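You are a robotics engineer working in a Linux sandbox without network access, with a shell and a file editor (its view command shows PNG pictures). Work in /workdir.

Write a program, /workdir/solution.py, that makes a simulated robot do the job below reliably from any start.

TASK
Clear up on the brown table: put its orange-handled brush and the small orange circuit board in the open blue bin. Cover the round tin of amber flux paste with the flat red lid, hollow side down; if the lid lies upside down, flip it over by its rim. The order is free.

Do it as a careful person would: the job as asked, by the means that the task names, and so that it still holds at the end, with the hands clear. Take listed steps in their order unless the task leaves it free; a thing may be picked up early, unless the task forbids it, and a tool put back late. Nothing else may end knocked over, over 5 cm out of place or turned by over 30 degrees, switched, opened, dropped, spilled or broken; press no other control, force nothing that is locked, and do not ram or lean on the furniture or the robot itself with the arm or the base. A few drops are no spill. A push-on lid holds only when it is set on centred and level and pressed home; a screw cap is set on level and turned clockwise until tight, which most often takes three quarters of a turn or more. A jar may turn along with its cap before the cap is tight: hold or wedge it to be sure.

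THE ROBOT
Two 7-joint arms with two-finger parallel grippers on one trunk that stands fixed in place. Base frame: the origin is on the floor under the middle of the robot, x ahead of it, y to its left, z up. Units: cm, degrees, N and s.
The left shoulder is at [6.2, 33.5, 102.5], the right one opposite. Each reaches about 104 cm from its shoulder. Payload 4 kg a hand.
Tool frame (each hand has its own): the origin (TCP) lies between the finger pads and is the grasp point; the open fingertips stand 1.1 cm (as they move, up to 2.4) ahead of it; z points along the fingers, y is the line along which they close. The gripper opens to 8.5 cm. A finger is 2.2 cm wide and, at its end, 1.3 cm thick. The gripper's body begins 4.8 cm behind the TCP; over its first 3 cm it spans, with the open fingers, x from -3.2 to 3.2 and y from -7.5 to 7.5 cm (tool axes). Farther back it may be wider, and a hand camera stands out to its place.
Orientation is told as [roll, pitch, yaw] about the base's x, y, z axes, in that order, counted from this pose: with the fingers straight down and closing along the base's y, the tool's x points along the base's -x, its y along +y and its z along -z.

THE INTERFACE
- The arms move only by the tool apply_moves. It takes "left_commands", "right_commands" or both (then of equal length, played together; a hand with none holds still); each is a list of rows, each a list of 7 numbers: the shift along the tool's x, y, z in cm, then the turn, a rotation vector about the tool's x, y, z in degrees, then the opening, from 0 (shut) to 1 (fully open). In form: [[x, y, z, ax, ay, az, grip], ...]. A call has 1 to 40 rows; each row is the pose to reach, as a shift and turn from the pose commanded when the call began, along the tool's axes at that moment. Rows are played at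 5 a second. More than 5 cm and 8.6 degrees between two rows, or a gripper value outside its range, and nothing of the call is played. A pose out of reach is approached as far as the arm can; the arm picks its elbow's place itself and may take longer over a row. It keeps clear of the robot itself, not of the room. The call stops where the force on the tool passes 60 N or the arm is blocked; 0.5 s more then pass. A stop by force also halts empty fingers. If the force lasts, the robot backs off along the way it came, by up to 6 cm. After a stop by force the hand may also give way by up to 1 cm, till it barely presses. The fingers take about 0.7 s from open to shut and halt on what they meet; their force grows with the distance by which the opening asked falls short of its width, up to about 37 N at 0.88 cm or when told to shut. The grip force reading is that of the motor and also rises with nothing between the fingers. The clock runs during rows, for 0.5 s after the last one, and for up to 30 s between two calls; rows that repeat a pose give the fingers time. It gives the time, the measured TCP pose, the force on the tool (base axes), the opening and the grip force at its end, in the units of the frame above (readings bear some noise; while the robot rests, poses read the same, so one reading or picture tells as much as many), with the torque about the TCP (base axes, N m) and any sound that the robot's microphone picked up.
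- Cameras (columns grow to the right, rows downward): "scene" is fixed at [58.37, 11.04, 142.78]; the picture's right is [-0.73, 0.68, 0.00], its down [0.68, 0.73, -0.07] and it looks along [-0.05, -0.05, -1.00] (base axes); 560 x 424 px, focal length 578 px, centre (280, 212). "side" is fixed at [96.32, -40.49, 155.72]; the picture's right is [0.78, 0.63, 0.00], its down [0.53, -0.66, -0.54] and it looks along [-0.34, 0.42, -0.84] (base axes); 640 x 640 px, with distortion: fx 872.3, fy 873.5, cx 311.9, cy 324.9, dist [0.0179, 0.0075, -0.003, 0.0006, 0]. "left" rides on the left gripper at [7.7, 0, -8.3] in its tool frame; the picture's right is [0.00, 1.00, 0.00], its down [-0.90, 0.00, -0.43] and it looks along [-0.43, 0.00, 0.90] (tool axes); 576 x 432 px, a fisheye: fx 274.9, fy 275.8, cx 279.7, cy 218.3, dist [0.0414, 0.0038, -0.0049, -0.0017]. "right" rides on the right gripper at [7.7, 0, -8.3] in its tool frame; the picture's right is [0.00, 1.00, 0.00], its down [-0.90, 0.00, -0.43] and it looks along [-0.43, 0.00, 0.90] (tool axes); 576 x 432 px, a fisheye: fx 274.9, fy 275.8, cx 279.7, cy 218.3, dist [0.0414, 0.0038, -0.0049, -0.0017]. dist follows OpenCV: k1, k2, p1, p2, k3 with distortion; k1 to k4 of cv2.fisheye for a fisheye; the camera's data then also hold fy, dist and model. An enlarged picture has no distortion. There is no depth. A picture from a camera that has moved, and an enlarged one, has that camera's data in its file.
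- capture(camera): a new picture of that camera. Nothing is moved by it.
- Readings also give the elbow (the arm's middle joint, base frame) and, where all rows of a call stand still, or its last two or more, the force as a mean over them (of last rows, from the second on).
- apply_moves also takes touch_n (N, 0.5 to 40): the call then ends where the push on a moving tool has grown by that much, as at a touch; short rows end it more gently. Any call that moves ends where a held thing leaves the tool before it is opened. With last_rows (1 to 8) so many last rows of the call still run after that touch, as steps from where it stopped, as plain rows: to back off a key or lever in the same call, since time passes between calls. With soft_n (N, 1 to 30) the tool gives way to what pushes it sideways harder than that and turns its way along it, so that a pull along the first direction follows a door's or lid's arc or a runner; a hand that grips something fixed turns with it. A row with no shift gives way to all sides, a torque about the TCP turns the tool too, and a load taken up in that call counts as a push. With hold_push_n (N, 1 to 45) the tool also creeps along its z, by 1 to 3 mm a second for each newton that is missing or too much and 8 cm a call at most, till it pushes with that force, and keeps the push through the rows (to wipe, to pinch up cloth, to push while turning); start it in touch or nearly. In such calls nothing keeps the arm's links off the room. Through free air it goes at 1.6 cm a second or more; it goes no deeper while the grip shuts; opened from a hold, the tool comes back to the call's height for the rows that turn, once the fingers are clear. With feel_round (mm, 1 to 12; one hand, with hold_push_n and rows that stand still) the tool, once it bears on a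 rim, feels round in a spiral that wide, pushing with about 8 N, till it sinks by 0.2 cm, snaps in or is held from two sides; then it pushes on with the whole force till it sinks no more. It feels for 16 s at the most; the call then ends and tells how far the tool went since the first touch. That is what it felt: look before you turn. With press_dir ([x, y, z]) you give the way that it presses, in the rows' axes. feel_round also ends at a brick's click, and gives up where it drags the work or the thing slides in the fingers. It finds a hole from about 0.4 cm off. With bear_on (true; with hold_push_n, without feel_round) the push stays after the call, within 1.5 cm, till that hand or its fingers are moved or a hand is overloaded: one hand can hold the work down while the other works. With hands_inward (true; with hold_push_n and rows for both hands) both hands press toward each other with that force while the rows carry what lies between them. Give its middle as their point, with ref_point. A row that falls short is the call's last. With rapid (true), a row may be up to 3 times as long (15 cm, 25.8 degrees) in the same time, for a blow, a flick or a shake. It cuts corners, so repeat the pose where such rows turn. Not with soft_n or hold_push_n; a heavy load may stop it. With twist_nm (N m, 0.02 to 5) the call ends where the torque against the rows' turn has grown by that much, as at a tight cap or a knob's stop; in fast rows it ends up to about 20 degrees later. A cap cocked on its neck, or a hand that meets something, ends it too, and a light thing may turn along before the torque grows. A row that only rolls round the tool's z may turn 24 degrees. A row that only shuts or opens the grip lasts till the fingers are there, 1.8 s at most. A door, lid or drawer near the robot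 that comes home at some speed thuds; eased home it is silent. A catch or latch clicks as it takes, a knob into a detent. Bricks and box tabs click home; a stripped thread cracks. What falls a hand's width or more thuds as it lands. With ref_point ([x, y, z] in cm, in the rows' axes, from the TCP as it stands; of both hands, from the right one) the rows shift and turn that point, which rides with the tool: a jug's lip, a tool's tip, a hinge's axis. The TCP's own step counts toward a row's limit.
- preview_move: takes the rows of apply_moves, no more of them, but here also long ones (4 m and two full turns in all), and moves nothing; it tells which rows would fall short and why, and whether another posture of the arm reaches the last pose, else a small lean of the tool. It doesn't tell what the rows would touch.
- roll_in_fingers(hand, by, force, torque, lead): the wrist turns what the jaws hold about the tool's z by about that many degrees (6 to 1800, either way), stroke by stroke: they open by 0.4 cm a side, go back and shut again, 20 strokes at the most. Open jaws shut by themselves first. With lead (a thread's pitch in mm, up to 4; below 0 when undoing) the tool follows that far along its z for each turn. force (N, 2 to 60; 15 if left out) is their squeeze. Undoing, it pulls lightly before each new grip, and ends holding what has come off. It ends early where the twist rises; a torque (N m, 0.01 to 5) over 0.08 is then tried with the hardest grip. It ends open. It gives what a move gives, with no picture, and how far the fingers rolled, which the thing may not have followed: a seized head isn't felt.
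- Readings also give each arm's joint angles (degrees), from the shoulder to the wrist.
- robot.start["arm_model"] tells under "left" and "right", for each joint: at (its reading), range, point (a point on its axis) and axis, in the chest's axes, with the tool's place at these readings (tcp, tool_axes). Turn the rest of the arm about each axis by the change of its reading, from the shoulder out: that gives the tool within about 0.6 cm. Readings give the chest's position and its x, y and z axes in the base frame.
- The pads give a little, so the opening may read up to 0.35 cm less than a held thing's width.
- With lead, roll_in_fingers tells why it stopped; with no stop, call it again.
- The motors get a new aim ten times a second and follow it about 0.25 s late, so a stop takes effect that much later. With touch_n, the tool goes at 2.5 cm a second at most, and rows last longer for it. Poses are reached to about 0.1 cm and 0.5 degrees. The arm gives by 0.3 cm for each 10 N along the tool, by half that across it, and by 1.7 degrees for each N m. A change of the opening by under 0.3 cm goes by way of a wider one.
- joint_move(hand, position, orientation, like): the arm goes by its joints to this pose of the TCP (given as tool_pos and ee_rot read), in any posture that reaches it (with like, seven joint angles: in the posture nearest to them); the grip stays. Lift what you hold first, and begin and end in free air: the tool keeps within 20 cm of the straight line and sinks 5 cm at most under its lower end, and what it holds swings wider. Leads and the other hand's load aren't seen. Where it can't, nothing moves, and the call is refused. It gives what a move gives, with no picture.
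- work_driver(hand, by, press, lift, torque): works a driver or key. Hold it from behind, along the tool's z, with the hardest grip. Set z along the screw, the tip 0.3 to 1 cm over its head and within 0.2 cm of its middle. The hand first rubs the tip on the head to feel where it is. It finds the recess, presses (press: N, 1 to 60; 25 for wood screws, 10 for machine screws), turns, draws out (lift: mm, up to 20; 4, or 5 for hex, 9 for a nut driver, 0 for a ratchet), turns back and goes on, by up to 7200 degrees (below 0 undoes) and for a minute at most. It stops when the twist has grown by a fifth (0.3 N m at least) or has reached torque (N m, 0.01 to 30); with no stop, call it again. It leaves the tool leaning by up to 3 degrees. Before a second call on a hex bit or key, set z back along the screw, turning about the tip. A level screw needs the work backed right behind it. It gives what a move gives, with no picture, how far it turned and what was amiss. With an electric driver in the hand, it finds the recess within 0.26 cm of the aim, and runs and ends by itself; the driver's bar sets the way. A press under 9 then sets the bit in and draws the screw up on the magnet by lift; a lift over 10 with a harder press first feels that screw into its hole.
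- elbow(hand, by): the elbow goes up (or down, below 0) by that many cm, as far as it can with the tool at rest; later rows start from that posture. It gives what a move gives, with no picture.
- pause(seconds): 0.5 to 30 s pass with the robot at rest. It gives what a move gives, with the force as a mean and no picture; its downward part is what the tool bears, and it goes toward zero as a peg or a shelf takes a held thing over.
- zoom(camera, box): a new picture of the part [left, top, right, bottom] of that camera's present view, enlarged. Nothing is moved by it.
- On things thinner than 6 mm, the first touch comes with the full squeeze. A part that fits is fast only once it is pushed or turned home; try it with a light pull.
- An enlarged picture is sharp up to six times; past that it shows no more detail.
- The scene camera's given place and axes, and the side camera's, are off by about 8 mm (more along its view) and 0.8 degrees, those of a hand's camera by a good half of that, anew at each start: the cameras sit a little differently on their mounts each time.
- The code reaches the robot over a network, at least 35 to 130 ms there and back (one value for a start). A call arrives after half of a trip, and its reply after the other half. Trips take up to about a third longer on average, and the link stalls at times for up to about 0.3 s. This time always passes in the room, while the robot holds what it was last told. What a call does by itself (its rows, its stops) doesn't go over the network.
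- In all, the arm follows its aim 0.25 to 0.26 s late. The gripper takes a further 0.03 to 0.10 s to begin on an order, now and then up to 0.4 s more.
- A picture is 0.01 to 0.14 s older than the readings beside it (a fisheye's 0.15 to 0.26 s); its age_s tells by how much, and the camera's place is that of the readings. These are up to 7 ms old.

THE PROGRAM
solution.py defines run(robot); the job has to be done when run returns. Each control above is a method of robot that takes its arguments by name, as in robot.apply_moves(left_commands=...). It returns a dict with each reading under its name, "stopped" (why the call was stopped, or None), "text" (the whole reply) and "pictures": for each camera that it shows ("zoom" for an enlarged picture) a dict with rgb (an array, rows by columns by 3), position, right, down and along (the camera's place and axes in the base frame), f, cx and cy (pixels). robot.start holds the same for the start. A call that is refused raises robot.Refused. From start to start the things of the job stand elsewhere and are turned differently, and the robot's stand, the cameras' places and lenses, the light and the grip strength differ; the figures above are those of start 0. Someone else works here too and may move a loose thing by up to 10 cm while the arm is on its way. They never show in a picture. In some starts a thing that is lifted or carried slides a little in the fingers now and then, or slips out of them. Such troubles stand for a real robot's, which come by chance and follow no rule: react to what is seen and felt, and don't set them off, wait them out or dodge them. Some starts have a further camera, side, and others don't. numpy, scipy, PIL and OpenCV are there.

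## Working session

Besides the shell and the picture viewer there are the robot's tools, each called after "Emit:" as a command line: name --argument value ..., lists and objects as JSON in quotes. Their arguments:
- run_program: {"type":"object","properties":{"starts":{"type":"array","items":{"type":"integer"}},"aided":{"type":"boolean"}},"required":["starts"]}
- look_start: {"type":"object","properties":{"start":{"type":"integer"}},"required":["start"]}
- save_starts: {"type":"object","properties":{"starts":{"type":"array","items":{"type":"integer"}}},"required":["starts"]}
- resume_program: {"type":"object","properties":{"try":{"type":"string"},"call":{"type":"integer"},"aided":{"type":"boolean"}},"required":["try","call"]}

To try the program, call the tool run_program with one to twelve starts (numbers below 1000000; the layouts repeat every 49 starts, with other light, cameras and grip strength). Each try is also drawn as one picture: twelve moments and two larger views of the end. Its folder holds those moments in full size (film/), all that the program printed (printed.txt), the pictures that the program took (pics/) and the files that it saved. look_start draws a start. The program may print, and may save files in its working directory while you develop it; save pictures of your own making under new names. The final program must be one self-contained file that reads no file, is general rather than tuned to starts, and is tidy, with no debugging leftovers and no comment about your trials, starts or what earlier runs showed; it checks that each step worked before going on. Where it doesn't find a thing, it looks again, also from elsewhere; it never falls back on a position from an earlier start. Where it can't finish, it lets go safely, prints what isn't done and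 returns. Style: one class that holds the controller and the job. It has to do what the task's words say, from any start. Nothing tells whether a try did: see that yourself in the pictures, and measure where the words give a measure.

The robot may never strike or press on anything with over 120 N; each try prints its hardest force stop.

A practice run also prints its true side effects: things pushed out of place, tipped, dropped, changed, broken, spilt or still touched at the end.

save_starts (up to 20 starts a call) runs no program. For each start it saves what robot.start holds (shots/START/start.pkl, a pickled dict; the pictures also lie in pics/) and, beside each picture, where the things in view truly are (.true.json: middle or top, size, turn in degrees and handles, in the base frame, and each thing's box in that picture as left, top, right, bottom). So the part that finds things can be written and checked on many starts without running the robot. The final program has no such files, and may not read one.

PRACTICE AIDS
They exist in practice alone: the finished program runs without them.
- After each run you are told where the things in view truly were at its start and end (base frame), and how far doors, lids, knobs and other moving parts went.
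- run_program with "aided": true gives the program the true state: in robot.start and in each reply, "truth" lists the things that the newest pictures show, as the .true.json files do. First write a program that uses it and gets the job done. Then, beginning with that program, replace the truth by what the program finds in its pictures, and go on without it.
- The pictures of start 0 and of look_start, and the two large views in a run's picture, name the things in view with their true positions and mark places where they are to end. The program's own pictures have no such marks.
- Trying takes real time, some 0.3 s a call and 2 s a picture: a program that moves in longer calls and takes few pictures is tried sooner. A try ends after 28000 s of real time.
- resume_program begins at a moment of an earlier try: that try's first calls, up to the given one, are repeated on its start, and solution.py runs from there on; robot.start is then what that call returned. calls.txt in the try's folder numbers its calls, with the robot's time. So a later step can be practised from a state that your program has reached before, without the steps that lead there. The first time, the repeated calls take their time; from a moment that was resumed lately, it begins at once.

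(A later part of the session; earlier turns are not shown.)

```bash
cd /workdir; cat src/a_head.py src/b_geom.py src/a_things.py
```

```text
"""Put the brush and the circuit board in the blue bin and cover the flux tin with the red lid.

Units are cm, degrees, N and s. A pose is a 4 x 4 matrix; unless said otherwise it is in the base frame.
"""
import itertools

import cv2
import numpy as np
from scipy import ndimage
from scipy.optimize import least_squares
from scipy.spatial import cKDTree
from scipy.spatial.transform import Rotation

HANDS = ("left", "right")
OTHER = {"left": "right", "right": "left"}
SIDE = {"left": 1, "right": -1}
X, Y, Z = np.eye(3)

# The robot.
FINGERS_DOWN = np.diag([-1.0, 1.0, -1.0])
FULL_OPENING = 8.5
CAMERA_PLACE = np.array([7.7, 0.0, -8.3])
CAMERA_AXES = np.array([[0.0, -0.9026, -0.4305], [1.0, 0.0, 0.0], [0.0, -0.4305, 0.9026]])
WRIST_BEHIND_TCP = 30.95
UPPER_ARM, FOREARM = 42.1, 31.4

# Where a low table in front of the robot is first looked for.
WORKPLACE = np.array([59.0, 4.0, 38.0])

APPROACH = 2.5              # the last stretch toward a grasp runs along the fingers
LOOKING_DISTANCE = 12.0     # a hand looks at a held lid from so far back
RELEASE_GAP = 0.9           # the fingers open so much wider than a flat thing to let it go
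GOOD_MATCH = 0.54            # a flat thing is taken as found from this match with its shape on
MOST_STEPS = 16




# ---------------------------------------------------------------- geometry

def unit(v):
    v = np.asarray(v, float)
    return v / np.linalg.norm(v, axis=-1, keepdims=True)


def turn(axis, degrees):
    return Rotation.from_rotvec(unit(axis) * np.radians(degrees)).as_matrix()


def pose(position=(0, 0, 0), axes=np.eye(3)):
    result = np.eye(4)
    result[:3, :3], result[:3, 3] = axes, position
    return result


def flat_pose(x, y, z, yaw):
    return pose((x, y, z), turn(Z, yaw))


def many_poses(positions, order, angles):
    """A stack of poses from positions and from angles about the axes in that order, each turning the next along."""
    result = np.tile(np.eye(4), (len(angles), 1, 1))
    result[:, :3, :3], result[:, :3, 3] = Rotation.from_euler(order, angles, degrees=True).as_matrix(), positions
    return result


def small_pose(values):
    """The pose for a shift and a rotation vector in degrees."""
    return pose(values[:3], Rotation.from_rotvec(values[3:6], degrees=True).as_matrix())


def axes_from(z, y):
    """Axes with this z and with their y as near to the given one as can be."""
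    z = unit(z)
    y = unit(y - z * np.dot(y, z))
    return np.column_stack([np.cross(y, z), y, z])


def shifted(frame, offset):
    """The pose, or each of a stack of poses, shifted in the base frame."""
    result = np.array(frame)
    result[..., :3, 3] += offset
    return result


def backed(tool, distance):
    return shifted(tool, -distance * tool[..., :3, 2])


def carry(frame, points):
    """Points given in the frame (or in each of a stack of frames), in the base frame."""
    return points @ np.swapaxes(frame[..., :3, :3], -1, -2) + frame[..., None, :3, 3]


def within(frame, points):
    return (points - frame[:3, 3]) @ frame[:3, :3]


def angle_between(a, b):
    return np.degrees(np.arccos(np.clip(((a[..., :3, :3] * b[..., :3, :3]).sum((-1, -2)) - 1) / 2, -1, 1)))


def distance_between(a, b):
    return np.linalg.norm(a[:3, 3] - b[:3, 3])


def between(a, b, step, turn_step):
    """Poses along the straight way from a (left out) to b."""
    count = max(1, int(np.ceil(max(distance_between(a, b) / step, angle_between(a, b) / turn_step))))
    twist = Rotation.from_matrix(a[:3, :3].T @ b[:3, :3]).as_rotvec()
    return [pose(a[:3, 3] + (b[:3, 3] - a[:3, 3]) * u, a[:3, :3] @ Rotation.from_rotvec(twist * u).as_matrix())
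            for u in np.arange(1, count + 1) / count]


def pose_from_reading(position, angles):
    return pose(position, Rotation.from_euler("xyz", angles, degrees=True).as_matrix() @ FINGERS_DOWN)


def reading_angles(tool):
    return Rotation.from_matrix(tool[:3, :3] @ FINGERS_DOWN).as_euler("xyz", degrees=True).tolist()


def tip_reach(opening):
    """How far the fingertips stand ahead of the TCP: they swing on links and advance as they shut."""
    return np.sqrt(5.75 ** 2 - (opening / 2 - 0.58) ** 2) - 3.35


def looking_pose(target, eye, yaw):
    """The tool pose that puts the hand's camera at eye and sees the target clear of the fingers."""
    axes = axes_from(target - eye, turn(Z, yaw) @ Y) @ turn(Y, 8)
    return pose(eye - axes @ CAMERA_PLACE, axes)


# ---------------------------------------------------------------- arm kinematics

POSTURE_SEEDS = np.array([[a, 80, c, 80, e, f, g] for a, c, e, f, g in itertools.product(
    (-30, 30), (-50, 0, 50), (-100, 0, 100), (-50, 50), (-90, 90))], float)


def read_arm(start, hand):
    model = start["arm_model"][hand]
    arm = {key: np.array(model[key], float) for key in ("at", "range", "point", "tcp")}
    arm["axis"] = unit(model["axis"])
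    arm["tool"] = Rotation.from_matrix(np.transpose(model["tool_axes"])).as_matrix()
    arm["chest"] = np.array(start["chest position"], float)
    arm["shoulder"] = arm["chest"] + [*arm["point"][0, :2], arm["point"][1, 2]]
    return arm


def arm_frames(arm, joints):
    """For each row of joint angles: the TCP, the tool's axes, and a point and the axis of each joint."""
    axes, origin = np.tile(np.eye(3), (len(joints), 1, 1)), np.tile(arm["chest"], (len(joints), 1))
    points, directions = [], []
    for j in range(7):
        points.append(axes @ arm["point"][j] + origin)
        directions.append(axes @ arm["axis"][j])
        change = np.outer(joints[:, j] - arm["at"][j], arm["axis"][j])
        axes = axes @ Rotation.from_rotvec(change, degrees=True).as_matrix()
        origin = points[-1] - axes @ arm["point"][j]
    return axes @ arm["tcp"] + origin, axes @ arm["tool"], np.stack(points, 1), np.stack(directions, 1)


def solve_joints(arm, seeds, tool, rounds=36):
    """Damped least squares from each seed, easing away from the joints' ends: angles, and which arrived."""
    joints = np.array(seeds, float)
    low, high = arm["range"].T
    for left in range(rounds, -1, -1):
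        tcp, axes, points, directions = arm_frames(arm, joints)
        error = np.hstack([(tool[:3, 3] - tcp) / 30,
                           Rotation.from_matrix(tool[:3, :3] @ axes.transpose(0, 2, 1)).as_rotvec()])
        if not left:
            return joints, np.linalg.norm(error, axis=1) < 0.01
        jacobian = np.concatenate([np.cross(directions, tcp[:, None] - points) / 30, directions], 2)
        inverse = jacobian @ np.linalg.inv(jacobian.transpose(0, 2, 1) @ jacobian + 2e-3 * np.eye(6))
        ease = -0.05 * (left > 6) * ((2 * joints - low - high) / (high - low)) ** 5 * (np.arange(7) != 3)
        step = np.degrees((inverse @ (error - (ease[:, None] @ jacobian)[:, 0])[..., None])[..., 0] + ease)
        joints += step * np.minimum(1, 25 / np.abs(step).max(1, keepdims=True).clip(1e-9))
        joints[:, ::2] = (joints[:, ::2] + 180) % 360 - 180
        joints[:, 1::2] = np.clip(joints[:, 1::2], low[1::2], high[1::2])


def postures(arm, tools, now):
    """Postures at the first tool pose from which the others can be followed, the most comfortable first."""
    low, high = arm["range"].T
    first, good = solve_joints(arm, np.vstack([POSTURE_SEEDS, now]), tools[0])
    first = joints = first[good]
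    cost = np.abs(first - now).sum(1) / 60
    for i, tool in enumerate(tools):
        if i and len(first):
            earlier = joints
            joints, good = solve_joints(arm, earlier, tool, rounds=10)
            cost = cost + np.where(good & (np.abs(joints - earlier).max(1) < 100), 0, np.inf)
        if not len(first):
            return []
        room = np.minimum(joints - low, high - joints) + 35 * (np.arange(7) == 3)
        elbow = arm_frames(arm, joints)[2][:, 3]
        cost = cost + np.where(room.min(1) > 4, 0, np.inf) + (
            (np.maximum(0, 45 - room) ** 2).sum(1) / 80 + np.maximum(0, 20 - np.abs(joints[:, 5])) / 4
            - elbow[:, 2] / 5 + np.maximum(0, 25 - elbow[:, 0]) + np.maximum(0, 22 - np.abs(elbow[:, 1])) / 2
        ) / len(tools)
    chosen = []
    for i in np.argsort(cost):
        if np.isfinite(cost[i]) and all(np.abs(first[i] - q).max() > 30 for q in chosen):
            chosen.append(first[i])
    return chosen[:4]


def reach_room(arm, tools):
    """Roughly how many cm each tool pose lies inside the arm's reach (below 0: outside)."""
    along = tools[..., :3, 2]
    wrist = tools[..., :3, 3] - WRIST_BEHIND_TCP * along
    span = wrist - arm["shoulder"]
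    length = np.linalg.norm(span, axis=-1)
    bent = np.clip(length, 30, UPPER_ARM + FOREARM)
    at_shoulder = np.degrees(np.arccos((UPPER_ARM ** 2 + bent ** 2 - FOREARM ** 2) / (2 * UPPER_ARM * bent)))
    at_wrist = np.degrees(np.arccos((FOREARM ** 2 + bent ** 2 - UPPER_ARM ** 2) / (2 * FOREARM * bent)))
    droop = np.degrees(np.arccos(span[..., 2] / length)) - at_shoulder
    kink = np.degrees(np.arccos(np.clip((along * span).sum(-1) / length, -1, 1))) + 0.3 * at_wrist
    off_trunk = np.hypot(wrist[..., 0], np.maximum(np.abs(wrist[..., 1]) - 15, 0)) - 25
    return np.min([72.6 - length, length - 34, (120 - droop) / 2, (110 - kink) / 2, off_trunk], axis=0)
# ---------------------------------------------------------------- shapes

def combined(*axes):
    return np.array(list(itertools.product(*axes)), float)


def balls(radius, xs, ys, zs):
    return combined(xs, ys, zs, [radius])


def placed(frame, parts):
    """Balls given in the frame (or in each of a stack of frames), in the base frame."""
    middles = carry(frame, parts[:, :3])
    return np.concatenate([middles, np.broadcast_to(parts[:, 3:], (*middles.shape[:-1], 1))], -1)


def rounded_outline(half_x, half_y, radius, z):
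    angles = np.radians(np.linspace(0, 90, 7))
    corner = np.column_stack([half_x - radius + radius * np.cos(angles), half_y - radius + radius * np.sin(angles),
                              np.full(len(angles), z)])
    return np.vstack([corner * [*signs, 1] for signs in combined((1, -1), (1, -1))])


def finger_balls(opening):
    """Balls (x, y, z, radius) that make up the ends of the fingers, in the tool frame."""
    tip, half, sides = tip_reach(opening), opening / 2, np.array([[-1], [1]])
    return np.vstack([balls(0.4, (-0.7, 0.7), (sides * (half + np.array([0.4, 0.9]))).flat, (tip - 0.4,)),
                      balls(0.65, (-0.5, 0.5), sides[:, 0] * (half + 0.65), tip - np.array([1.2, 2.1, 3.0]))])


def hand_balls(opening):
    """Balls that make up the fingers, their knuckles, the gripper's body, its camera and the wrist."""
    knuckle = np.array([opening / 2 + 2.5, tip_reach(opening) - 5.2])
    links = [(*knuckle, 1.0), (*(knuckle - (1.4, -0.8)), 1.1), (*(knuckle + (1.3, -7.8)) / 2, 1.6)]
    return np.vstack([
        finger_balls(opening),
        [(x, side * y, z, radius) for y, z, radius in links for side in (-1, 1) for x in (-0.55, 0.55)],
        balls(3.8, (0,), (0,), (-8.6, -11.5)),
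        balls(4.6, (0,), (0,), np.arange(-15, -36, -4.0)),
        balls(2.0, (-3.8, 5.5, 8.4), (-1, 1), (-9.8,)),
        balls(2.4, (5.8,), (-2.6, 0, 2.6), (-15.2,))])


def arm_balls(tool, opening, elbow):
    """Balls on all of an arm that may hide something from a camera, in the base frame."""
    links = np.vstack([balls(1.0, (0,), (-6.7, 6.7), np.arange(-9, -3.5)), balls(1.0, (0,), (-5, 5), (-8.6,))])
    forearm = np.linspace(backed(tool, WRIST_BEHIND_TCP)[:3, 3], elbow, 8)
    return np.vstack([placed(tool, np.vstack([hand_balls(opening), links])), np.column_stack([forearm, np.full(8, 5.5)])])


# The lid's frame lies in the middle of its body: x along it, z out of its top. Its top has a raised ring round a
# sunk panel; its hollow side has a thin skirt, and at each end a tab on which it stands.
LID_HALF = np.array([8.5, 4.9, 0.85])
RING_WIDTH, TOP_PANEL, HOLLOW_PANEL, TAB_END = 1.25, 0.48, 0.18, -1.85
LID_SHAPE = np.vstack([rounded_outline(8.52, 4.9, 2.95, -0.82), rounded_outline(8.52, 4.9, 2.95, 0.55),
                       rounded_outline(8.1, 4.48, 2.53, 0.85), combined((-8.55, 8.55), (-2.35, 2.35), (-1.78, 0.3))])

# The bin's frame lies in the middle of its foot, with the low wall toward -y. Boxes are (middle, half size).
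BIN_SHAPE = np.vstack([combined((-7.37, 7.37), (-11.62, 11.62), (12.3,)), combined((-6.9, 6.9), (-10.9, 10.9), (0,))])
BIN_HEIGHT, BIN_FLOOR = 12.5, 0.4
BIN_BOXES = np.array([[(side * 7.15, 0, 6.25), (0.35, 11.75, 6.25)] for side in (-1, 1)]
                     + [[(side * 6.8, -11.4, 6.25), (0.7, 0.35, 6.25)] for side in (-1, 1)]
                     + [[(0, 11.3, 6.25), (7.5, 0.45, 6.25)], [(0, 10.7, 11), (7.5, 0.9, 0.9)],
                        [(0, -11.2, 3.4), (7.5, 0.55, 3.4)], [(0, 0, 0), (7, 11, BIN_FLOOR)]])
BIN_EDGES = np.array([(-7.3, -11.5, 12.4), (-7.3, 11.5, 12.4), (7.3, 11.5, 12.4), (7.3, -11.5, 12.4),
                      (6.5, -11.2, 12.4), (6.5, -11.2, 6.6), (-6.5, -11.2, 6.6), (-6.5, -11.2, 12.4)])

# Flat things have their frame on the table under their middle, x along them (the brush: toward its bristles).
TABLE_HALF = 20.85
HALF_SIZE = {"board": (5.1, 3.15, 0.7), "brush": (7.85, 1.7, 0.55), "tin": (3.0, 3.0, 0.8)}
FLAT_BOXES = {"board": [(0, 0, HALF_SIZE["board"])], "brush": [(-3.5, 0, (4.35, 1, 0.55)), (4.35, 0, (3.5, 1.7, 0.55))],
              "tin": [(0, yaw, (3, 1.25, 0.8)) for yaw in (0, 45, 90, 135)]}       # x of the middle, yaw, half size
FACE_HEIGHT = {"board": 0.3, "brush": 0.8, "tin": 1.5}
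HANDLE_PROFILE = ((-7.85, -7.6, -7.0, -5.0, -1.0, 0.4, 1.6, 2.6), (0.1, 0.6, 0.95, 0.9, 0.6, 0.75, 1.6, 1.65))


def body_balls(name):
    """Balls along the edge of a thing, in its own frame."""
    if name == "lid":
        rim = np.vstack([rounded_outline(7.7, 4.1, 2.1, 0)[::2], combined(np.arange(-4.2, 5, 1.4), (-4.1, 4.1), (0,))])
        return np.vstack([np.pad(rim, ((0, 0), (0, 1)), constant_values=0.85),
                          balls(0.3, (-8.5, 8.5), np.linspace(-2.3, 2.3, 7), (TAB_END + 0.3, -0.5))])
    x, y, z = HALF_SIZE[name]
    return balls(z, np.linspace(z - x, x - z, 9), (z - y, 0, y - z), (z,))


def face_of(name, points):
    """Which points in its own frame lie on the orange face of a flat thing."""
    x, y = points[..., 0], points[..., 1]
    if name == "tin":
        return np.hypot(x, y) < 2.8
    if name == "board":
        return (np.abs(x) < HALF_SIZE[name][0]) & (np.abs(y) < HALF_SIZE[name][1])
    return np.abs(y) < np.interp(x, *HANDLE_PROFILE, left=0, right=0)
```

```bash
cd /workdir; cat src/n_job.py
```

```text
    # ------------------------------------------------------------ planning

    def obstacles(self, *without):
        """Boxes (pose, half size) round what stands on the table or lies in the bin."""
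        boxes = [(self.bin @ pose(middle), half) for middle, half in BIN_BOXES]
        flat = {**{name: self.bin @ place for name, place in self.stowed.items()}, **self.things}
        boxes += [(place @ flat_pose(x, 0, half[2], yaw), np.array(half))
                  for name, place in flat.items() if name not in without for x, yaw, half in FLAT_BOXES[name]]
        return boxes if self.lid is None or "lid" in without else [*boxes, lid_box(self.lid)]

    def doubt(self, count):
        """Random costs that grow with the troubles so far, so that a plan that failed isn't simply made again."""
        return self.chance.random(count) * min(self.troubles, 4)

    def clutter_cost(self, parts):
        """A cost for each set of balls that comes near the small things on the table."""
        if not len(self.clutter):
            return np.zeros(parts.shape[:-2])
        low = parts[..., 2] - parts[..., 3] < self.table[2] + 1.2
        gaps = np.full(low.shape, 9.0)
        gaps[low] = cKDTree(self.clutter[:, :3]).query(parts[low][:, :3])[0] - parts[low][:, 3]
        return np.clip(1 - gaps.min(-1) / 0.8, 0, 1)

    def hand_costs(self, hand, tools, opening, boxes, lift=17):
        """What it costs to have the hand at each of the poses; endless where it can't reach or doesn't fit."""
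        room = np.minimum(reach_room(self.arm[hand], tools), reach_room(self.arm[hand], shifted(tools, lift * Z)))
        costs = 3 * shortfall(room, 3.5, 0.2)
        costs[gap_to_boxes(placed(tools, hand_balls(opening)[::-5]), boxes) < 0] = np.inf
        tried = np.isfinite(costs)
        parts = placed(tools[tried], hand_balls(opening))
        height = parts[..., 2] - parts[..., 3] - self.table[2]
        over_room = np.maximum(8 - off_table(self.table, parts[..., :3]) - parts[..., 3], height - 20).min(-1)
        gap = np.minimum(gap_to_boxes(parts, boxes), np.where((height.min(-1) > -0.3) & (over_room > 0), 9, -9))
        costs[tried] += 7 * shortfall(gap, 1.3, 0) ** 2 + 6 * self.clutter_cost(parts)
        return costs

    def bin_places(self, name):
        """Poses on the bin's floor for a thing, and what each costs."""
        spots = combined(np.arange(-4, 4.1), np.arange(-6, 6.1, 1.5), (0,), range(0, 360, 15), (0, -10, 10, -20, 20),
                         (0, -12, 12))
        places = many_poses(spots[:, :3], "ZYX", spots[:, 3:])
        parts = placed(places, body_balls(name))
        places[:, 2, 3] = BIN_FLOOR - lowest(parts)
        room = ((6.8, 10.3) - np.abs(parts[..., :2] + (0, 0.45)) - parts[..., 3:]).min((1, 2))
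        costs = 3 * shortfall(room, 1.8, 0.5) + (spots[:, 4] / 8) ** 2 + np.abs(spots[:, 5]) / 5
        for other, place in self.stowed.items():
            costs += gap_to_boxes(parts, [(place, np.array(HALF_SIZE[other]))]) < 0
        return self.bin @ places[np.isfinite(costs)], costs[np.isfinite(costs)]

    def hindrance(self, places):
        """A cost for each pose of the lid at which it leaves the fingers no room beside the board or the brush."""
        costs = np.zeros(len(places))
        for name in {"board", "brush"} & {*self.things}:
            upright = [grasp for grasp in self.grasps[name] if grasp["open"][2, 2] < -0.99]
            tools = self.things[name] @ np.array([grasp["open"] for grasp in upright])
            fingers = finger_balls(upright[0]["opening"])
            room = gap_to_boxes(placed(tools, fingers), self.obstacles(name, "lid"))
            beside = gap_to_boxes(placed(np.linalg.inv(places)[:, None] @ tools, fingers), [lid_box(np.eye(4))])
            costs += np.minimum(8 * shortfall(np.minimum(beside, room).max(1), 1.3, 0.1) ** 2, 25) * (room.max() > 0.1)
        return costs

    def tin_places(self):
        """Poses for the lid over the tin, and what each costs."""
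        if "tin" not in self.things:
            return np.zeros((0, 4, 4)), np.zeros(0)
        spots = combined(range(0, 360, 6), (0, -0.8, 0.8), (0, -0.5, 0.5))
        places = np.array([self.things["tin"] @ flat_pose(0, 0, -TAB_END, yaw) @ pose((x, y, 0)) for yaw, x, y in spots])
        parts = placed(places, body_balls("lid"))
        feet = carry(places, combined((-8.6, 8.6), (-1.2, 1.2), (0,)))
        costs = (4 * np.hypot(spots[:, 1], spots[:, 2]) + self.hindrance(places) + 4 * self.clutter_cost(parts)
                 + 5 * shortfall(gap_to_boxes(parts, self.obstacles("tin", "lid")), 1.5, 0.15) ** 2
                 + 4 * np.clip(off_table(self.table, feet).max(1) + 1, 0, 1.5))
        return places[np.isfinite(costs)], costs[np.isfinite(costs)]

    def table_places(self, name):
        """Free poses on the table, where either hand can take the thing up again, and what each costs."""
        spots = combined(np.arange(-14, 15, 4), np.arange(-14, 15, 4), (-TAB_END * (name == "lid"),), range(0, 360, 30))
        places = many_poses(self.table + spots[:, :3], "Z", spots[:, 3:])
        parts = placed(places, body_balls(name))
        above = places @ pose(2 * Z, FINGERS_DOWN)
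        room = np.minimum(*[reach_room(self.arm[hand], above) for hand in HANDS])
        costs = (8 * shortfall(gap_to_boxes(parts, self.obstacles(name)), 5, 0.8) + np.maximum(0, 4 - room) / 2
                 + 10 * self.clutter_cost(parts * [1, 1, 1, 2.5])
                 + 3 * shortfall(-off_table(self.table, parts[..., :3]).max(1), 4, 1.5))
        return places[np.isfinite(costs)], costs[np.isfinite(costs)]

    def destinations(self, name, aside):
        """Where the thing may be put: poses, costs and which of them finish its part of the job."""
        final = self.tin_places() if name == "lid" else self.bin_places(name)
        spare = self.table_places(name)
        done = np.arange(len(final[1]) + len(spare[1])) < len(final[1])
        costs = np.concatenate([final[1] + (np.inf if aside else 0), spare[1] + 25])
        return np.concatenate([final[0], spare[0]]), costs, done

    def puts(self, hand, name, grasp, in_hand, destinations, came_from, limit=np.inf):
        """The few best ways to put down a thing that is held so: (cost, the thing's pose, whether it is final)."""
        places, costs, done = destinations
        tools = places @ np.linalg.inv(in_hand)
        costs = (costs + angle_between(tools, came_from) / 70 + shortfall(reach_room(self.arm[hand], tools), 0.3, 0.2)
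                 + self.doubt(len(costs)))
        opening = grasp["opening"] if name == "lid" else grasp["width"] + RELEASE_GAP
        boxes, found = self.obstacles(name), []
        order = np.argsort(costs)[:np.isfinite(costs).sum()]
        for batch in np.split(order, range(300, len(order), 300)):
            if not len(batch) or costs[batch[0]] > limit or (len(found) > 2 and costs[batch[0]] > found[0][0] - 1):
                break
            totals = costs[batch] + self.hand_costs(hand, tools[batch], opening, boxes)
            found += [(total, places[i], done[i]) for total, i in zip(totals, batch) if np.isfinite(total)]
            found.sort(key=lambda put: put[0])
        return found[:8]

    def picks(self, name, aside=False):
        """The best ways for each hand to take up a thing, for where it has to go: (cost, hand, grasp, put or None)."""
        place = self.lid if name == "lid" else self.things[name]
        grasps, boxes, destinations = self.grasps[name], self.obstacles(name), self.destinations(name, aside)
        tools = place @ np.array([grasp["open"] for grasp in grasps])
        openings = np.array([grasp["opening"] for grasp in grasps])
        best = []
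        for hand in HANDS:
            costs = [grasp["cost"] for grasp in grasps] + self.doubt(len(grasps)) + max(0, -SIDE[hand] * place[1, 3]) / 8
            for opening in set(openings):
                same = openings == opening
                costs[same] += np.maximum(*[self.hand_costs(hand, backed(tools[same], back), opening, boxes)
                                            for back in (0, APPROACH)])
            plans = []
            for i in np.argsort(costs)[:np.isfinite(costs).sum()]:
                grasp = grasps[i]
                limit = min(plan[0] for plan in plans) - costs[i] - 1 if len(plans) > 2 else np.inf
                if limit < 0:
                    break
                if grasp["top"]:
                    puts = self.puts(hand, name, grasp, np.linalg.inv(grasp["shut"]), destinations,
                                     place @ grasp["shut"], limit)
                    plans += [(costs[i] + puts[0][0], hand, grasp, puts[0])] if puts else []
                else:
                    plans.append((costs[i] + (3 if hand == "left" else 7), hand, grasp, None))
            best += sorted(plans, key=lambda plan: plan[0])[:4]
        return sorted(best, key=lambda plan: plan[0])

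    def handovers(self):
        """Ways to pass the lid, held on its hollow side, to the other hand: (cost, its pose in the air, grasp)."""
        giver, in_hand = self.load["hand"], self.load["place"]
        taker = OTHER[giver]
        spots = combined((48, 54), (-4, 0, 4), self.table[2] + np.array([21, 25]), (-20, 0, 20),
                         SIDE[giver] * np.array([78, 90, 102]), range(0, 360, 20))
        places = many_poses(spots[:, :3], "ZXZ", spots[:, 3:])
        giving, boxes = places @ np.linalg.inv(in_hand), self.obstacles()
        costs = ((spots[:, 2] - self.table[2]) / 5 + angle_between(giving, self.aim[giver]) / 60
                 + sum(self.hand_costs(giver, backed(giving, back), 2, boxes, lift=0) for back in (0, 8))
                 + 6 * shortfall(reach_room(self.arm[taker], places @ pose(axes=FINGERS_DOWN)), 4, -8)
                 + shortfall(lowest(placed(giving, self.body(giver))) - self.table[2] - BIN_HEIGHT, 2, 1))
        kept = np.argsort(costs)[:min(150, np.isfinite(costs).sum())]
        places, costs = places[kept], costs[kept]
        holding, destinations = placed(np.linalg.inv(in_hand), hand_balls(2)), self.destinations("lid", False)
        plans = []
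        for grasp in self.grasps["lid"]:
            apart = distance_between(grasp["shut"], np.linalg.inv(in_hand))
            if grasp["top"] and len(kept) and apart < 11:
                gap = gap_to_balls(placed(grasp["open"], hand_balls(grasp["opening"])), holding)
                taking = places @ grasp["open"]
                totals = (costs + grasp["cost"] + 4 * shortfall(gap, 1.2, 0.3) + apart / 2
                          + sum(self.hand_costs(taker, backed(taking, back), grasp["opening"], boxes, lift=0)
                                for back in (0, LOOKING_DISTANCE))
                          + self.doubt(len(kept)))
                best = totals.argmin()
                puts = np.isfinite(totals[best]) and self.puts(
                    taker, "lid", grasp, np.linalg.inv(grasp["shut"]), destinations, taking[best])
                plans += [(totals[best] + puts[0][0], places[best], grasp, puts[0])] if puts else []
        return sorted(plans, key=lambda plan: plan[0])[:6]

    # ------------------------------------------------------------ taking and putting

    def pinch(self, hand, place, grasp):
        """Feel forward till the fingertips land, and shut them on the thing. Gives its pose as it was felt."""
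        landing = place @ grasp["open"]
        self.must_move(hand, backed(landing, APPROACH), backed(landing, 1.1), touch_n=5)
        touched = self.feel_toward(hand, backed(landing, -0.5))
        depth = within(landing, self.tool(hand)[:3, 3])[2]
        if depth < -0.6:
            raise RuntimeError("the fingers met something too early")
        place = shifted(place, landing[:3, 2] * (depth - 0.08 * touched))
        first, last = place @ grasp["open"], place @ grasp["shut"]
        way = between(first, last, max(distance_between(first, last), 0.01) / 3.5, 90)
        self.play(hand, [first, *way], np.linspace(grasp["opening"], grasp["width"] + 0.1, len(way) + 1))
        self.set_opening(hand, 0)
        if not self.grips(hand, grasp):
            raise RuntimeError(f"the fingers shut on {self.width(hand):.2f} cm, not on {grasp['width']:.2f} cm")
        return place

    def grips(self, hand, grasp):
        return max(0.12, grasp["width"] - 0.75) < self.width(hand) < grasp["width"] + 0.75

    def take_load(self, name, hand, grasp, place, origin=None):
        self.load = {"name": name, "hand": hand, "grasp": grasp, "place": np.linalg.inv(self.tool(hand)) @ place,
                     "origin": origin, "troubles": self.troubles}

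    def check_load(self):
        if not self.grips(self.load["hand"], self.load["grasp"]):
            self.lose_load()

    def lift_out(self, hand):
        """Lift the load clear of everything, first shifting it a little if the bin overhangs it."""
        start, boxes = self.aim[hand], self.obstacles(self.load["name"])

        def way(shift):
            first = shifted(start, self.bin[:3, :3] @ shift)
            return [first, self.raised(hand, first)]

        def rubbing(shift):
            first, last = way(shift)
            parts = placed(np.array(between(start, first, 0.5, 90) + between(first, last, 1, 90)), self.body(hand))
            return np.maximum(0, 0.5 - gap_to_boxes(parts, boxes)).sum() + 0.3 * np.linalg.norm(shift[:2])

        first, last = way(min(combined((0, -1, 1), (0, -1, 1, -2.2, 2.2), (1.5,)), key=rubbing))
        self.must_move(hand, first, step=0.4)
        self.must_move(hand, last, step=1.2)

    def fetch(self, name, plans):
        """Take up a thing by one of the plans, after a last look at it from close by."""
        for _, hand, grasp, put in plans:
            place = self.lid if name == "lid" else self.things[name]
            landing = place @ grasp["open"]
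            self.park(OTHER[hand])
            self.set_opening(hand, grasp["opening"])
            hover = self.raised(hand, backed(landing, APPROACH + 4))
            onward = [] if put is None else [hover, shifted(put[1] @ grasp["shut"], 17 * Z), put[1] @ grasp["shut"]]
            if self.travel(hand, hover, [landing, *onward]) or (onward and self.travel(hand, hover, [landing])):
                break
        else:
            raise RuntimeError(f"no hand gets to the {name}")
        views = self.glance(hand, place[:3, 3])
        if name == "lid":
            seen = track_lid(views, place, self.bin)
            if seen is not None and distance_between(seen, place) < 0.8 and angle_between(seen, place) < 8:
                seen = refit_lid(views * 2 + self.views, seen, self.bin, (0.8,))[0]
        else:
            seen = self.things.get(name)
        if seen is None:
            raise RuntimeError(f"the {name} is not where it was")
        if name == "board" and angle_between(seen, place) > 90:
            seen = seen @ flat_pose(0, 0, 0, 180)
        landing = seen @ grasp["open"]
        if distance_between(seen, place) > 1.5 or angle_between(seen, place) > 12 or gap_to_boxes(
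                placed(landing, hand_balls(grasp["opening"])), self.obstacles(name)) < -0.3:
            raise RuntimeError(f"the {name} or something beside it has been moved")
        self.must_move(hand, shifted(backed(landing, APPROACH), 3 * Z))
        seen = self.pinch(hand, seen, grasp)
        self.take_load(name, hand, grasp, seen, origin=seen)
        if name == "lid":
            self.lid = self.covered_tin = None
        else:
            del self.things[name]
            self.table = np.array([*self.table[:2], seen[2, 3] - 0.1])
        self.lift_out(hand)
        self.check_load()

    def hand_over(self):
        """Turn the lid over: stand it on edge between the hands and take its rim from the top side."""
        giver = self.load["hand"]
        taker = OTHER[giver]
        self.park(taker)
        for _, place, grasp, put in self.handovers():
            landing, final = place @ grasp["open"], put[1] @ grasp["shut"]
            giving = place @ np.linalg.inv(self.load["place"])
            self.set_opening(taker, grasp["opening"])
            if self.travel(giver, giving, [backed(giving, 8)]) and any(
                    self.travel(taker, backed(landing, LOOKING_DISTANCE), [landing, *onward])
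                    for onward in ([shifted(final, 19 * Z), final], [])):
                break
        else:
            raise RuntimeError("the hands find no place to meet")
        self.check_load()
        self.measure_load()
        place = self.tool(giver) @ self.load["place"]
        holding = placed(self.tool(giver), hand_balls(self.width(giver)))
        try:
            if gap_to_balls(placed(place @ grasp["open"], hand_balls(grasp["opening"])), holding) < 0:
                raise RuntimeError("the lid has slid in the fingers")
            self.must_move(taker, backed(place @ grasp["open"], APPROACH))
            place = self.pinch(taker, place, grasp)
        except RuntimeError:
            self.set_opening(taker, grasp["opening"])
            self.move(taker, backed(self.aim[taker], LOOKING_DISTANCE))
            raise
        self.set_opening(giver, 2.2)
        self.take_load("lid", taker, grasp, place)
        self.must_move(giver, backed(self.aim[giver], 3), step=0.7)
        self.must_move(giver, backed(self.aim[giver], 8))
        self.park(giver)

    def deliver(self, aside):
        """Put down what is held: where it belongs if that can be done from this grasp, else on a free spot."""
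        name, hand, grasp = self.load["name"], self.load["hand"], self.load["grasp"]
        self.park(OTHER[hand])
        if name == "lid":
            self.measure_load()
            if self.load["origin"] is not None:
                self.glance(hand, self.load["origin"][:3, 3])
            if not aside:
                self.search_tin(OTHER[hand])
            if not grasp["top"]:
                return self.hand_over()
        for attempt in range(4):
            planned = [self.bin, *self.things.values()]
            puts = self.puts(hand, name, grasp, self.load["place"], self.destinations(name, aside), self.aim[hand])
            for _, place, final in puts:
                tool = place @ np.linalg.inv(self.load["place"])
                if self.travel(hand, self.raised(hand, tool), [tool]):
                    break
            else:
                raise RuntimeError(f"there is no place to put the {name}")
            self.check_load()
            sure = name != "lid" or self.measure_load() or attempt > 0
            self.glance(hand, place[:3, 3])
            now = [self.bin, *self.things.values()]
            steady = len(now) == len(planned) and all(distance_between(a, b) < 0.6 for a, b in zip(now, planned))
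            if sure and steady and angle_between(place @ np.linalg.inv(self.load["place"]), tool) < 6:
                self.lower(place, 1.0 if name == "lid" else 3.0)
                if name == "lid":
                    self.lid, self.covered_tin = place, (self.things["tin"] if final else None)
                elif final:
                    self.stowed[name] = np.linalg.inv(self.bin) @ place
                return self.let_go()
        raise RuntimeError("things keep changing their places")

    def lower(self, place, leeway):
        """Bring the load down to its place, till it touches. It may come to rest higher by the leeway."""
        hand = self.load["hand"]
        tool = place @ np.linalg.inv(self.load["place"])
        self.must_move(hand, self.raised(hand, tool))
        if self.move(hand, shifted(tool, 2.2 * Z), step=0.5, touch_n=4):
            self.feel_toward(hand, shifted(tool, -0.3 * Z))
        self.check_load()
        if self.tool(hand)[2, 3] > tool[2, 3] + leeway:
            raise RuntimeError(f"the {self.load['name']} met something on its way down")

    def let_go(self):
        """Open the fingers so that they don't drag the load along, and rise."""
        name, hand, grasp = self.load["name"], self.load["hand"], self.load["grasp"]
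        start, self.load = self.aim[hand], None
        if name == "lid":
            end, opening = start @ np.linalg.inv(grasp["shut"]) @ grasp["open"], grasp["opening"]
        else:
            end, opening = start, self.width(hand) + RELEASE_GAP
        way = between(start, shifted(end, 0.1 * Z), max(distance_between(start, end), 0.1) / 3.5, 90)
        self.play(hand, [start, *way], np.linspace(self.width(hand), opening, len(way) + 1))
        self.must_move(hand, shifted(self.aim[hand], 2.5 * Z), step=0.5)
        self.must_move(hand, self.raised(hand, self.aim[hand]))

    def give_up_load(self):
        """Lay down a load that cannot be delivered: on a free spot, else where it came from."""
        name, hand, in_hand = self.load["name"], self.load["hand"], self.load["place"]
        self.park(OTHER[hand])
        places, costs = self.table_places(name)
        if not self.load["grasp"]["top"]:
            places = places @ pose((LID_HALF[2] + TAB_END) * Z, turn(X, 180))
        puts = self.puts(hand, name, self.load["grasp"], in_hand, (places, costs, costs < 0), self.aim[hand])
        for place in [put[1] for put in puts] + [self.load["origin"]] * (self.load["origin"] is not None):
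            tool = place @ np.linalg.inv(in_hand)
            if self.travel(hand, self.raised(hand, tool), [tool]):
                self.lower(place, 4.0)
                return self.let_go()
        raise RuntimeError(f"there is no place to lay the {name} down")

    # ------------------------------------------------------------ the job

    def tin_is_covered(self):
        if self.covered_tin is None or "tin" in self.things:
            return False
        x, y, z = within(self.lid, self.covered_tin[:3, 3])
        return self.lid[2, 2] > np.cos(np.radians(7)) and abs(z - TAB_END) < 0.5 and np.hypot(x, y) < 1.5

    def undone(self):
        tasks = [f"the {name} is not in the bin" for name in ("board", "brush") if name not in self.stowed]
        return tasks + ([] if self.lid is not None and self.tin_is_covered() else ["the tin is not covered"])

    def next_fetch(self):
        """What to take up next: the things for the bin while the lid is in the way of neither, else the lid."""
        lid = placed(self.lid, body_balls("lid"))
        choices = []
        if np.any(np.abs(within(self.bin, lid[:, :3]))[:, :2] > (7.5, 11.7), axis=1).all():
            for name, preference in (("board", 3.5), ("brush", 0)):
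                if name in self.things and gap_to_boxes(lid, [(self.things[name], np.add(HALF_SIZE[name], 2 * Z))]) > 0.1:
                    plans = self.picks(name)
                    choices += [(plans[0][0] - preference, name, plans)] if plans else []
        if choices:
            return *min(choices, key=lambda choice: choice[0])[1:], False
        aside = self.tin_is_covered()
        return "lid", self.picks("lid", aside), aside

    def recover(self):
        """After trouble: let go with a hand that holds nothing properly, and bring both hands up."""
        if self.load and not self.grips(self.load["hand"], self.load["grasp"]):
            self.fallen.add(self.load["name"])
            self.load = None
        for hand in HANDS:
            self.aim[hand] = self.tool(hand)
            if not self.holds(hand) and self.opening[hand] == 0:
                self.set_opening(hand, min(self.width(hand) + 1.5, FULL_OPENING))
            up = self.raised(hand, self.aim[hand])
            if distance_between(up, self.aim[hand]) > 1:
                self.move(hand, backed(self.aim[hand], 1.5), backed(up, 1.5), step=1.2)

    def work(self):
        aside, troubled = False, False
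        for steps_left in range(MOST_STEPS, -3, -1):
            try:
                if troubled:
                    troubled = False
                    self.recover()
                if self.load and (steps_left <= 0 or self.troubles > self.load["troubles"] + 2):
                    self.give_up_load()
                elif self.load:
                    self.deliver(aside)
                else:
                    self.survey()
                    if not self.undone() or steps_left <= 0:
                        for hand in HANDS:
                            self.park(hand)
                        break
                    name, plans, aside = self.next_fetch()
                    self.fetch(name, plans)
            except (RuntimeError, self.robot.Refused) as trouble:
                print("Trying again:", trouble)
                self.troubles, troubled = self.troubles + 1, True
        print("Not done: " + "; ".join(self.undone()) if self.undone() else "The job is done.")


def run(robot):
    TableJob(robot).work()
```

```bash
cd /workdir; cat src/m_motion.py
```

```text
# ---------------------------------------------------------------- the controller and the job

class TableJob:
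    """Drives the robot through the job. A step that goes wrong raises RuntimeError and is planned anew."""

    def __init__(self, robot):
        self.robot = robot
        self.reading = robot.start
        self.arm = {hand: read_arm(robot.start, hand) for hand in HANDS}
        self.aim = {hand: self.tool(hand) for hand in HANDS}
        self.opening = {hand: FULL_OPENING for hand in HANDS}
        self.mount = {hand: np.eye(4) for hand in HANDS}
        self.grasps = all_grasps()
        self.chance = np.random.default_rng(0)
        self.table = WORKPLACE
        self.calibrated = False
        self.bin = self.lid = None
        self.things = {}                    # flat things on the table, by name
        self.clutter = np.zeros((0, 4))     # balls on the small things that are to stay as they are
        self.stowed = {}                    # what was put in the bin, with its pose in the bin's frame
        self.fallen = set()                 # what has slipped out of a hand and was not seen since
        self.covered_tin = None             # where the tin was when the lid went over it
        self.load = None                    # what a hand holds: name, hand, grasp, and "place" in the tool frame
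        self.views = []
        self.troubles = 0

    # ------------------------------------------------------------ readings and moves

    def tool(self, hand):
        return pose_from_reading(self.reading[hand + "_tool_pos"], self.reading[hand + "_ee_rot"])

    def width(self, hand):
        return self.reading[hand + "_grip_width"]

    def joints(self, hand):
        return np.array(self.reading[hand + "_joint angles"], float)

    def holds(self, hand):
        return self.load is not None and self.load["hand"] == hand

    def lose_load(self):
        name, self.load = self.load["name"], None
        self.fallen.add(name)
        raise RuntimeError(f"the {name} has left the fingers")

    def body(self, hand):
        """Balls on the hand and on what it holds, in the tool frame."""
        parts = hand_balls(self.width(hand))
        return np.vstack([parts, placed(self.load["place"], body_balls(self.load["name"]))]) if self.holds(hand) else parts

    def rows(self, hand, tools, openings):
        relative = np.linalg.inv(self.aim[hand]) @ np.array(tools)
        twists = Rotation.from_matrix(relative[:, :3, :3]).as_rotvec(degrees=True)
        return np.column_stack([relative[:, :3, 3], twists, np.clip(np.array(openings) / FULL_OPENING, 0, 1)]).tolist()

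    def play(self, hand, tools, openings=None, **options):
        """Play tool poses as rows. True if the hand arrived, False if it was stopped or fell short."""
        openings = [self.opening[hand]] * len(tools) if openings is None else list(openings)
        size = 20 if max(angle_between(self.aim[hand], tool) for tool in tools) > 100 else 40
        for i in range(0, len(tools), size):
            rows = self.rows(hand, tools[i:i + size], openings[i:i + size])
            self.reading = self.robot.apply_moves(**{hand + "_commands": rows}, **options)
            goal, now = tools[i:i + size][-1], self.tool(hand)
            self.opening[hand] = openings[i:i + size][-1]
            if self.holds(hand) and "left the tool" in (self.reading["stopped"] or ""):
                self.aim[hand] = now
                self.lose_load()
            arrived = not self.reading["stopped"] and distance_between(goal, now) < 0.7 and angle_between(goal, now) < 2.5
            self.aim[hand] = goal if arrived else now
            if not arrived:
                return False
        return True

    def move(self, hand, *waypoints, step=3.0, **options):
        """Go through the waypoints on straight lines, more slowly with a load."""
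        pace = 0.6 if self.holds(hand) else 1
        tools = [self.aim[hand]]
        for waypoint in waypoints:
            tools += between(tools[-1], waypoint, min(step, 3.5 * pace), 7.5 * pace)
        return self.play(hand, tools[1:], **options)

    def must_move(self, hand, *waypoints, **options):
        if not self.move(hand, *waypoints, **options):
            raise RuntimeError(f"the {hand} hand did not arrive ({self.reading['stopped']})")

    def feel_toward(self, hand, goal):
        """Creep toward the goal. True if something was touched on the way."""
        return not self.move(hand, goal, step=0.1, touch_n=2)

    def set_opening(self, hand, opening):
        self.play(hand, [self.aim[hand]] * 2, [opening] * 2)

    def can_follow(self, hand, waypoints):
        """Whether the arm gets through the waypoints on straight lines from the posture that it has now."""
        tools = [self.aim[hand]]
        for waypoint in waypoints:
            tools += between(tools[-1], waypoint, 40, 60)
        rows = self.rows(hand, tools[1:], [self.opening[hand]] * (len(tools) - 1))
        try:
            reply = self.robot.preview_move(**{hand + "_commands": rows})
        except self.robot.Refused:
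            return False
        return "fall short" not in reply["text"]

    def raised(self, hand, tool, extra=0.0):
        """The pose, lifted if need be so that the hand and its load pass over all that stands on the table."""
        top = self.table[2] + BIN_HEIGHT
        if self.lid is not None:
            top = max(top, carry(self.lid, LID_SHAPE)[:, 2].max())
        return shifted(tool, Z * max(0, top + 2.5 + extra - lowest(placed(tool, self.body(hand)))))

    def straight_way(self, hand, start, goal):
        """Waypoints up from the start, across and down to the goal, or None if the other hand is in the way."""
        ends = np.array([self.raised(hand, start), self.raised(hand, goal)])
        across = between(*ends, 4, 10)
        ends = shifted(ends, Z * max(self.raised(hand, tool)[2, 3] - tool[2, 3] for tool in across))
        other = placed(self.tool(OTHER[hand]), self.body(OTHER[hand]))
        passing = placed(np.array(between(*ends, 4, 10)), self.body(hand))
        return [*ends, goal] if gap_to_balls(passing, other).min() > 2 else None

    def travel(self, hand, goal, then=()):
        """Go to the goal in a posture from which the further waypoints can be followed. False if there is none."""
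        way = self.straight_way(hand, self.aim[hand], goal)
        if way and self.can_follow(hand, [*way, *then]):
            self.must_move(hand, *way)
            return True
        height = self.table[2] + (36 if self.holds(hand) else 30)
        start, end = (shifted(tool, Z * max(0, height - tool[2, 3])) for tool in (self.aim[hand], goal))
        chain = [end]
        for waypoint in (goal, *then):
            chain += between(chain[-1], waypoint, 25, 50)
        for posture in postures(self.arm[hand], chain, self.joints(hand)):
            if self.aim[hand][2, 3] < height - 1:
                self.move(hand, start)
            try:
                self.reading = self.robot.joint_move(hand=hand, position=end[:3, 3].tolist(),
                                                     orientation=reading_angles(end), like=posture.tolist())
            except self.robot.Refused:
                continue
            self.aim[hand] = self.tool(hand)
            if self.reading["stopped"] or distance_between(end, self.aim[hand]) > 1.5:
                raise RuntimeError(f"the {hand} arm was stopped on its way ({self.reading['stopped']})")
            if self.can_follow(hand, [goal, *then]):
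                self.must_move(hand, goal)
                return True
        return False

    def park(self, hand):
        """Take the hand to its own side, high up, from where its camera sees the table."""
        for eye in ((-17, 29, 46), (-15, 24, 44), (-20, 20, 44)):
            goal = looking_pose(WORKPLACE, WORKPLACE + np.multiply(eye, [1, SIDE[hand], 1]), 10 * SIDE[hand])
            if distance_between(goal, self.tool(hand)) < 1 or self.travel(hand, goal):
                return
        raise RuntimeError(f"the {hand} hand cannot get out of the way")

    # ------------------------------------------------------------ looking

    def pictures(self, *wishes):
        """For each (hand, target, radius) an enlarged picture of what lies within the radius about the target."""
        self.reading = self.robot.pause(seconds=0.5)
        arms = np.vstack([arm_balls(self.tool(hand), self.width(hand), self.reading[hand + "_elbow"]) for hand in HANDS])
        views = []
        for hand, target, radius in wishes:
            lens = self.robot.start["pictures"][hand]
            x, y, z = within(self.tool(hand) @ pose(CAMERA_PLACE, CAMERA_AXES), np.asarray(target, float))
            off_axis = np.arctan2(np.hypot(x, y), z)
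            middle = [lens["cx"], lens["cy"]] + lens["f"] * off_axis * unit([x + 1e-9, y])
            half = np.clip(lens["f"] * np.arctan(radius / np.linalg.norm([x, y, z])), 30, 165)
            middle = np.clip(middle, half, np.array(lens["rgb"].shape[1::-1]) - half)
            box = np.concatenate([middle - half, middle + half]).astype(int).tolist()
            shot = self.robot.zoom(camera=hand, box=box)["pictures"]["zoom"]
            axes = Rotation.from_matrix(np.column_stack([shot["right"], shot["down"], shot["along"]])).as_matrix()
            nominal = pose(shot["position"], axes)
            views.append(with_masks({
                "rgb": np.asarray(shot["rgb"]), "f": shot["f"], "centre": np.array([shot["cx"], shot["cy"]]),
                "hand": hand, "nominal": nominal, "camera": nominal @ self.mount[hand], "robot": arms}))
        return views

    def calibrate_cameras(self):
        """Look at the workplace from several sides with both hands, to learn how their cameras sit and find the table."""
        views = []
        for eye, yaw, target in (((-14, 21, 48), 10, (0, 0, 0)), ((-16, 16, 30), 0, (-6, 2, 0)),
                                 ((3, 17, 47), 85, (0, 2, 0))):
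            places = {hand: WORKPLACE + np.multiply([target, eye], [1, SIDE[hand], 1]) for hand in HANDS}
            arrived = [hand for hand in HANDS if self.travel(hand, looking_pose(*places[hand], yaw * SIDE[hand]))]
            views += self.pictures(*[(hand, places[hand][0], 32) for hand in arrived])
        self.mount, features = calibrate(views)
        views = [with_masks(dict(view, camera=view["nominal"] @ self.mount[view["hand"]])) for view in views]
        table = find_table(views, features)
        if table is None:
            raise RuntimeError("the table is not found")
        self.table, self.calibrated = table, True
        return views

    def look_from(self, hand, target, eye):
        """A picture of the target from about that place (none if the hand cannot get there)."""
        tools = np.array([looking_pose(target, eye + back * unit(self.arm[hand]["shoulder"] - eye), yaw)
                          for back in (0, 4, 8, 13) for yaw in range(-180, 180, 30)])
        other = placed(self.tool(OTHER[hand]), self.body(OTHER[hand]))
        costs = (np.repeat([0, 1, 2, 3.5], 12) + [angle_between(tool, self.aim[hand]) / 70 for tool in tools]
                 + 2 * shortfall(reach_room(self.arm[hand], tools), 5, 1)
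                 + shortfall(gap_to_balls(placed(tools, self.body(hand)), other), 14, 8))
        for i in np.argsort(costs)[:4]:
            if np.isfinite(costs[i]) and self.travel(hand, tools[i]):
                return self.pictures((hand, target, 30))
        return []

    def note_things(self, views, whole):
        """Update the flat things on the table. Unless the views show the whole table, what they hide is kept."""
        found = {}
        for name in ("tin", "board", "brush"):
            if self.load and name == self.load["name"]:
                continue
            place, score = find_flat(name, views, self.table, self.bin, found)
            earlier = None if whole else self.things.get(name)
            if score > GOOD_MATCH:
                if earlier is not None and distance_between(place, earlier) < 0.9:
                    place = find_flat(name, views + self.views, self.table, self.bin, found, near=place)[0]
                found[name] = place
            elif earlier is not None:
                patch = carry(earlier, map_points(FACE_HEIGHT[name] * Z, 1.2, 0.3))
                if orange_evidence(views, [open_view(view, self.bin) for view in views], patch).mean() > -0.8:
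                    found[name] = earlier
        self.things = found
        self.fallen -= {*found}

    def survey(self):
        """Find everything anew, with empty hands. After trouble the table is looked at from other places too."""
        if self.calibrated:
            for hand in sorted(HANDS, key=lambda hand: self.aim[hand][2, 3]):
                self.park(hand)
            views = self.pictures(*[(hand, self.table, 32) for hand in HANDS])
            views += self.look_over_bin()
        else:
            views = self.calibrate_cameras()
        for eye in ((-8, 14, 42), (6, -12, 42), (-16, -4, 34), None):
            self.bin = find_bin(views, self.table)
            self.lid = None if self.bin is None else find_lid(views, self.table, self.bin)
            if self.lid is not None:
                self.note_things(views, whole=True)
                missing = {"tin", "board", "brush"} - {*self.things, *self.stowed}
                if not missing or eye is None or self.lid[2, 3] < self.table[2] + 4 or self.troubles == 0:
                    break
            if eye is None:
                raise RuntimeError("the bin or the lid is not found")
            hand = "left" if eye[1] > 0 else "right"
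            self.park(OTHER[hand])
            views = views[-4:] + self.look_from(hand, self.table, self.table + eye + self.chance.normal(0, 2, 3))
        self.views = views
        self.stowed = {name: place for name, place in self.stowed.items() if name not in self.things}
        self.note_clutter(views)

    def look_over_bin(self):
        target = self.table if self.bin is None else self.bin[:3, 3]
        return self.look_from("left", (target + self.table) / 2, target + 44 * Z)

    def note_clutter(self, views):
        points = find_clutter(views, self.table, self.bin, self.things)
        self.clutter = np.pad(points, ((0, 0), (0, 1)), constant_values=0.1)

    def glance(self, hand, target):
        """Look from where the hands are, for anything may have been moved: at the target and at the whole table."""
        views = self.pictures((hand, target, 16), (OTHER[hand], self.table, 32))
        if self.load and self.load["name"] != "lid":
            held = carry(self.tool(hand) @ self.load["place"], body_balls(self.load["name"])[:, :3])
            views = [dict(view, clear=view["clear"] & ~silhouette(view, held, 2.5)) for view in views]
        planes = bin_planes(views, carry(self.bin, combined((-7, 0, 7), (-10, 0, 10), (1, 6, 11))))
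        seeds = [shifted(self.bin, offset) for offset in combined((0, -5, 5), (0, -5, 5), (0,))]
        if planes[:, 4].sum() > 30:
            poses, misfits = fit_outline(planes, BIN_SHAPE, seeds, upright=True)
            stayed = outline_misfit(planes, BIN_SHAPE, self.bin[None])[0]
            if misfits[0] < stayed - 0.15 and distance_between(poses[0], self.bin) > 0.6:
                self.bin = poses[0]
        self.note_things(views, whole=False)
        return views

    def measure_load(self):
        """See how the lid sits in the fingers now. False if the pictures don't tell."""
        tool = self.tool(self.load["hand"])
        guess = tool @ self.load["place"]
        lid = track_lid(self.pictures(*[(hand, guess[:3, 3], 13) for hand in HANDS]), guess, self.bin)
        if lid is not None:
            self.load["place"] = np.linalg.inv(tool) @ lid
        return lid is not None

    def search_tin(self, hand):
        """With the lid lifted, look for the tin with the free hand: it may have lain under the lid."""
        for eye in ((-14, 14, 40), (4, 18, 42), (-24, 6, 36)):
            if "tin" in self.things:
                break
            views = self.look_from(hand, self.table, self.table + np.multiply(eye, [1, SIDE[hand], 1]))
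            if views:
                self.note_things(views, whole=False)
        self.park(hand)
```

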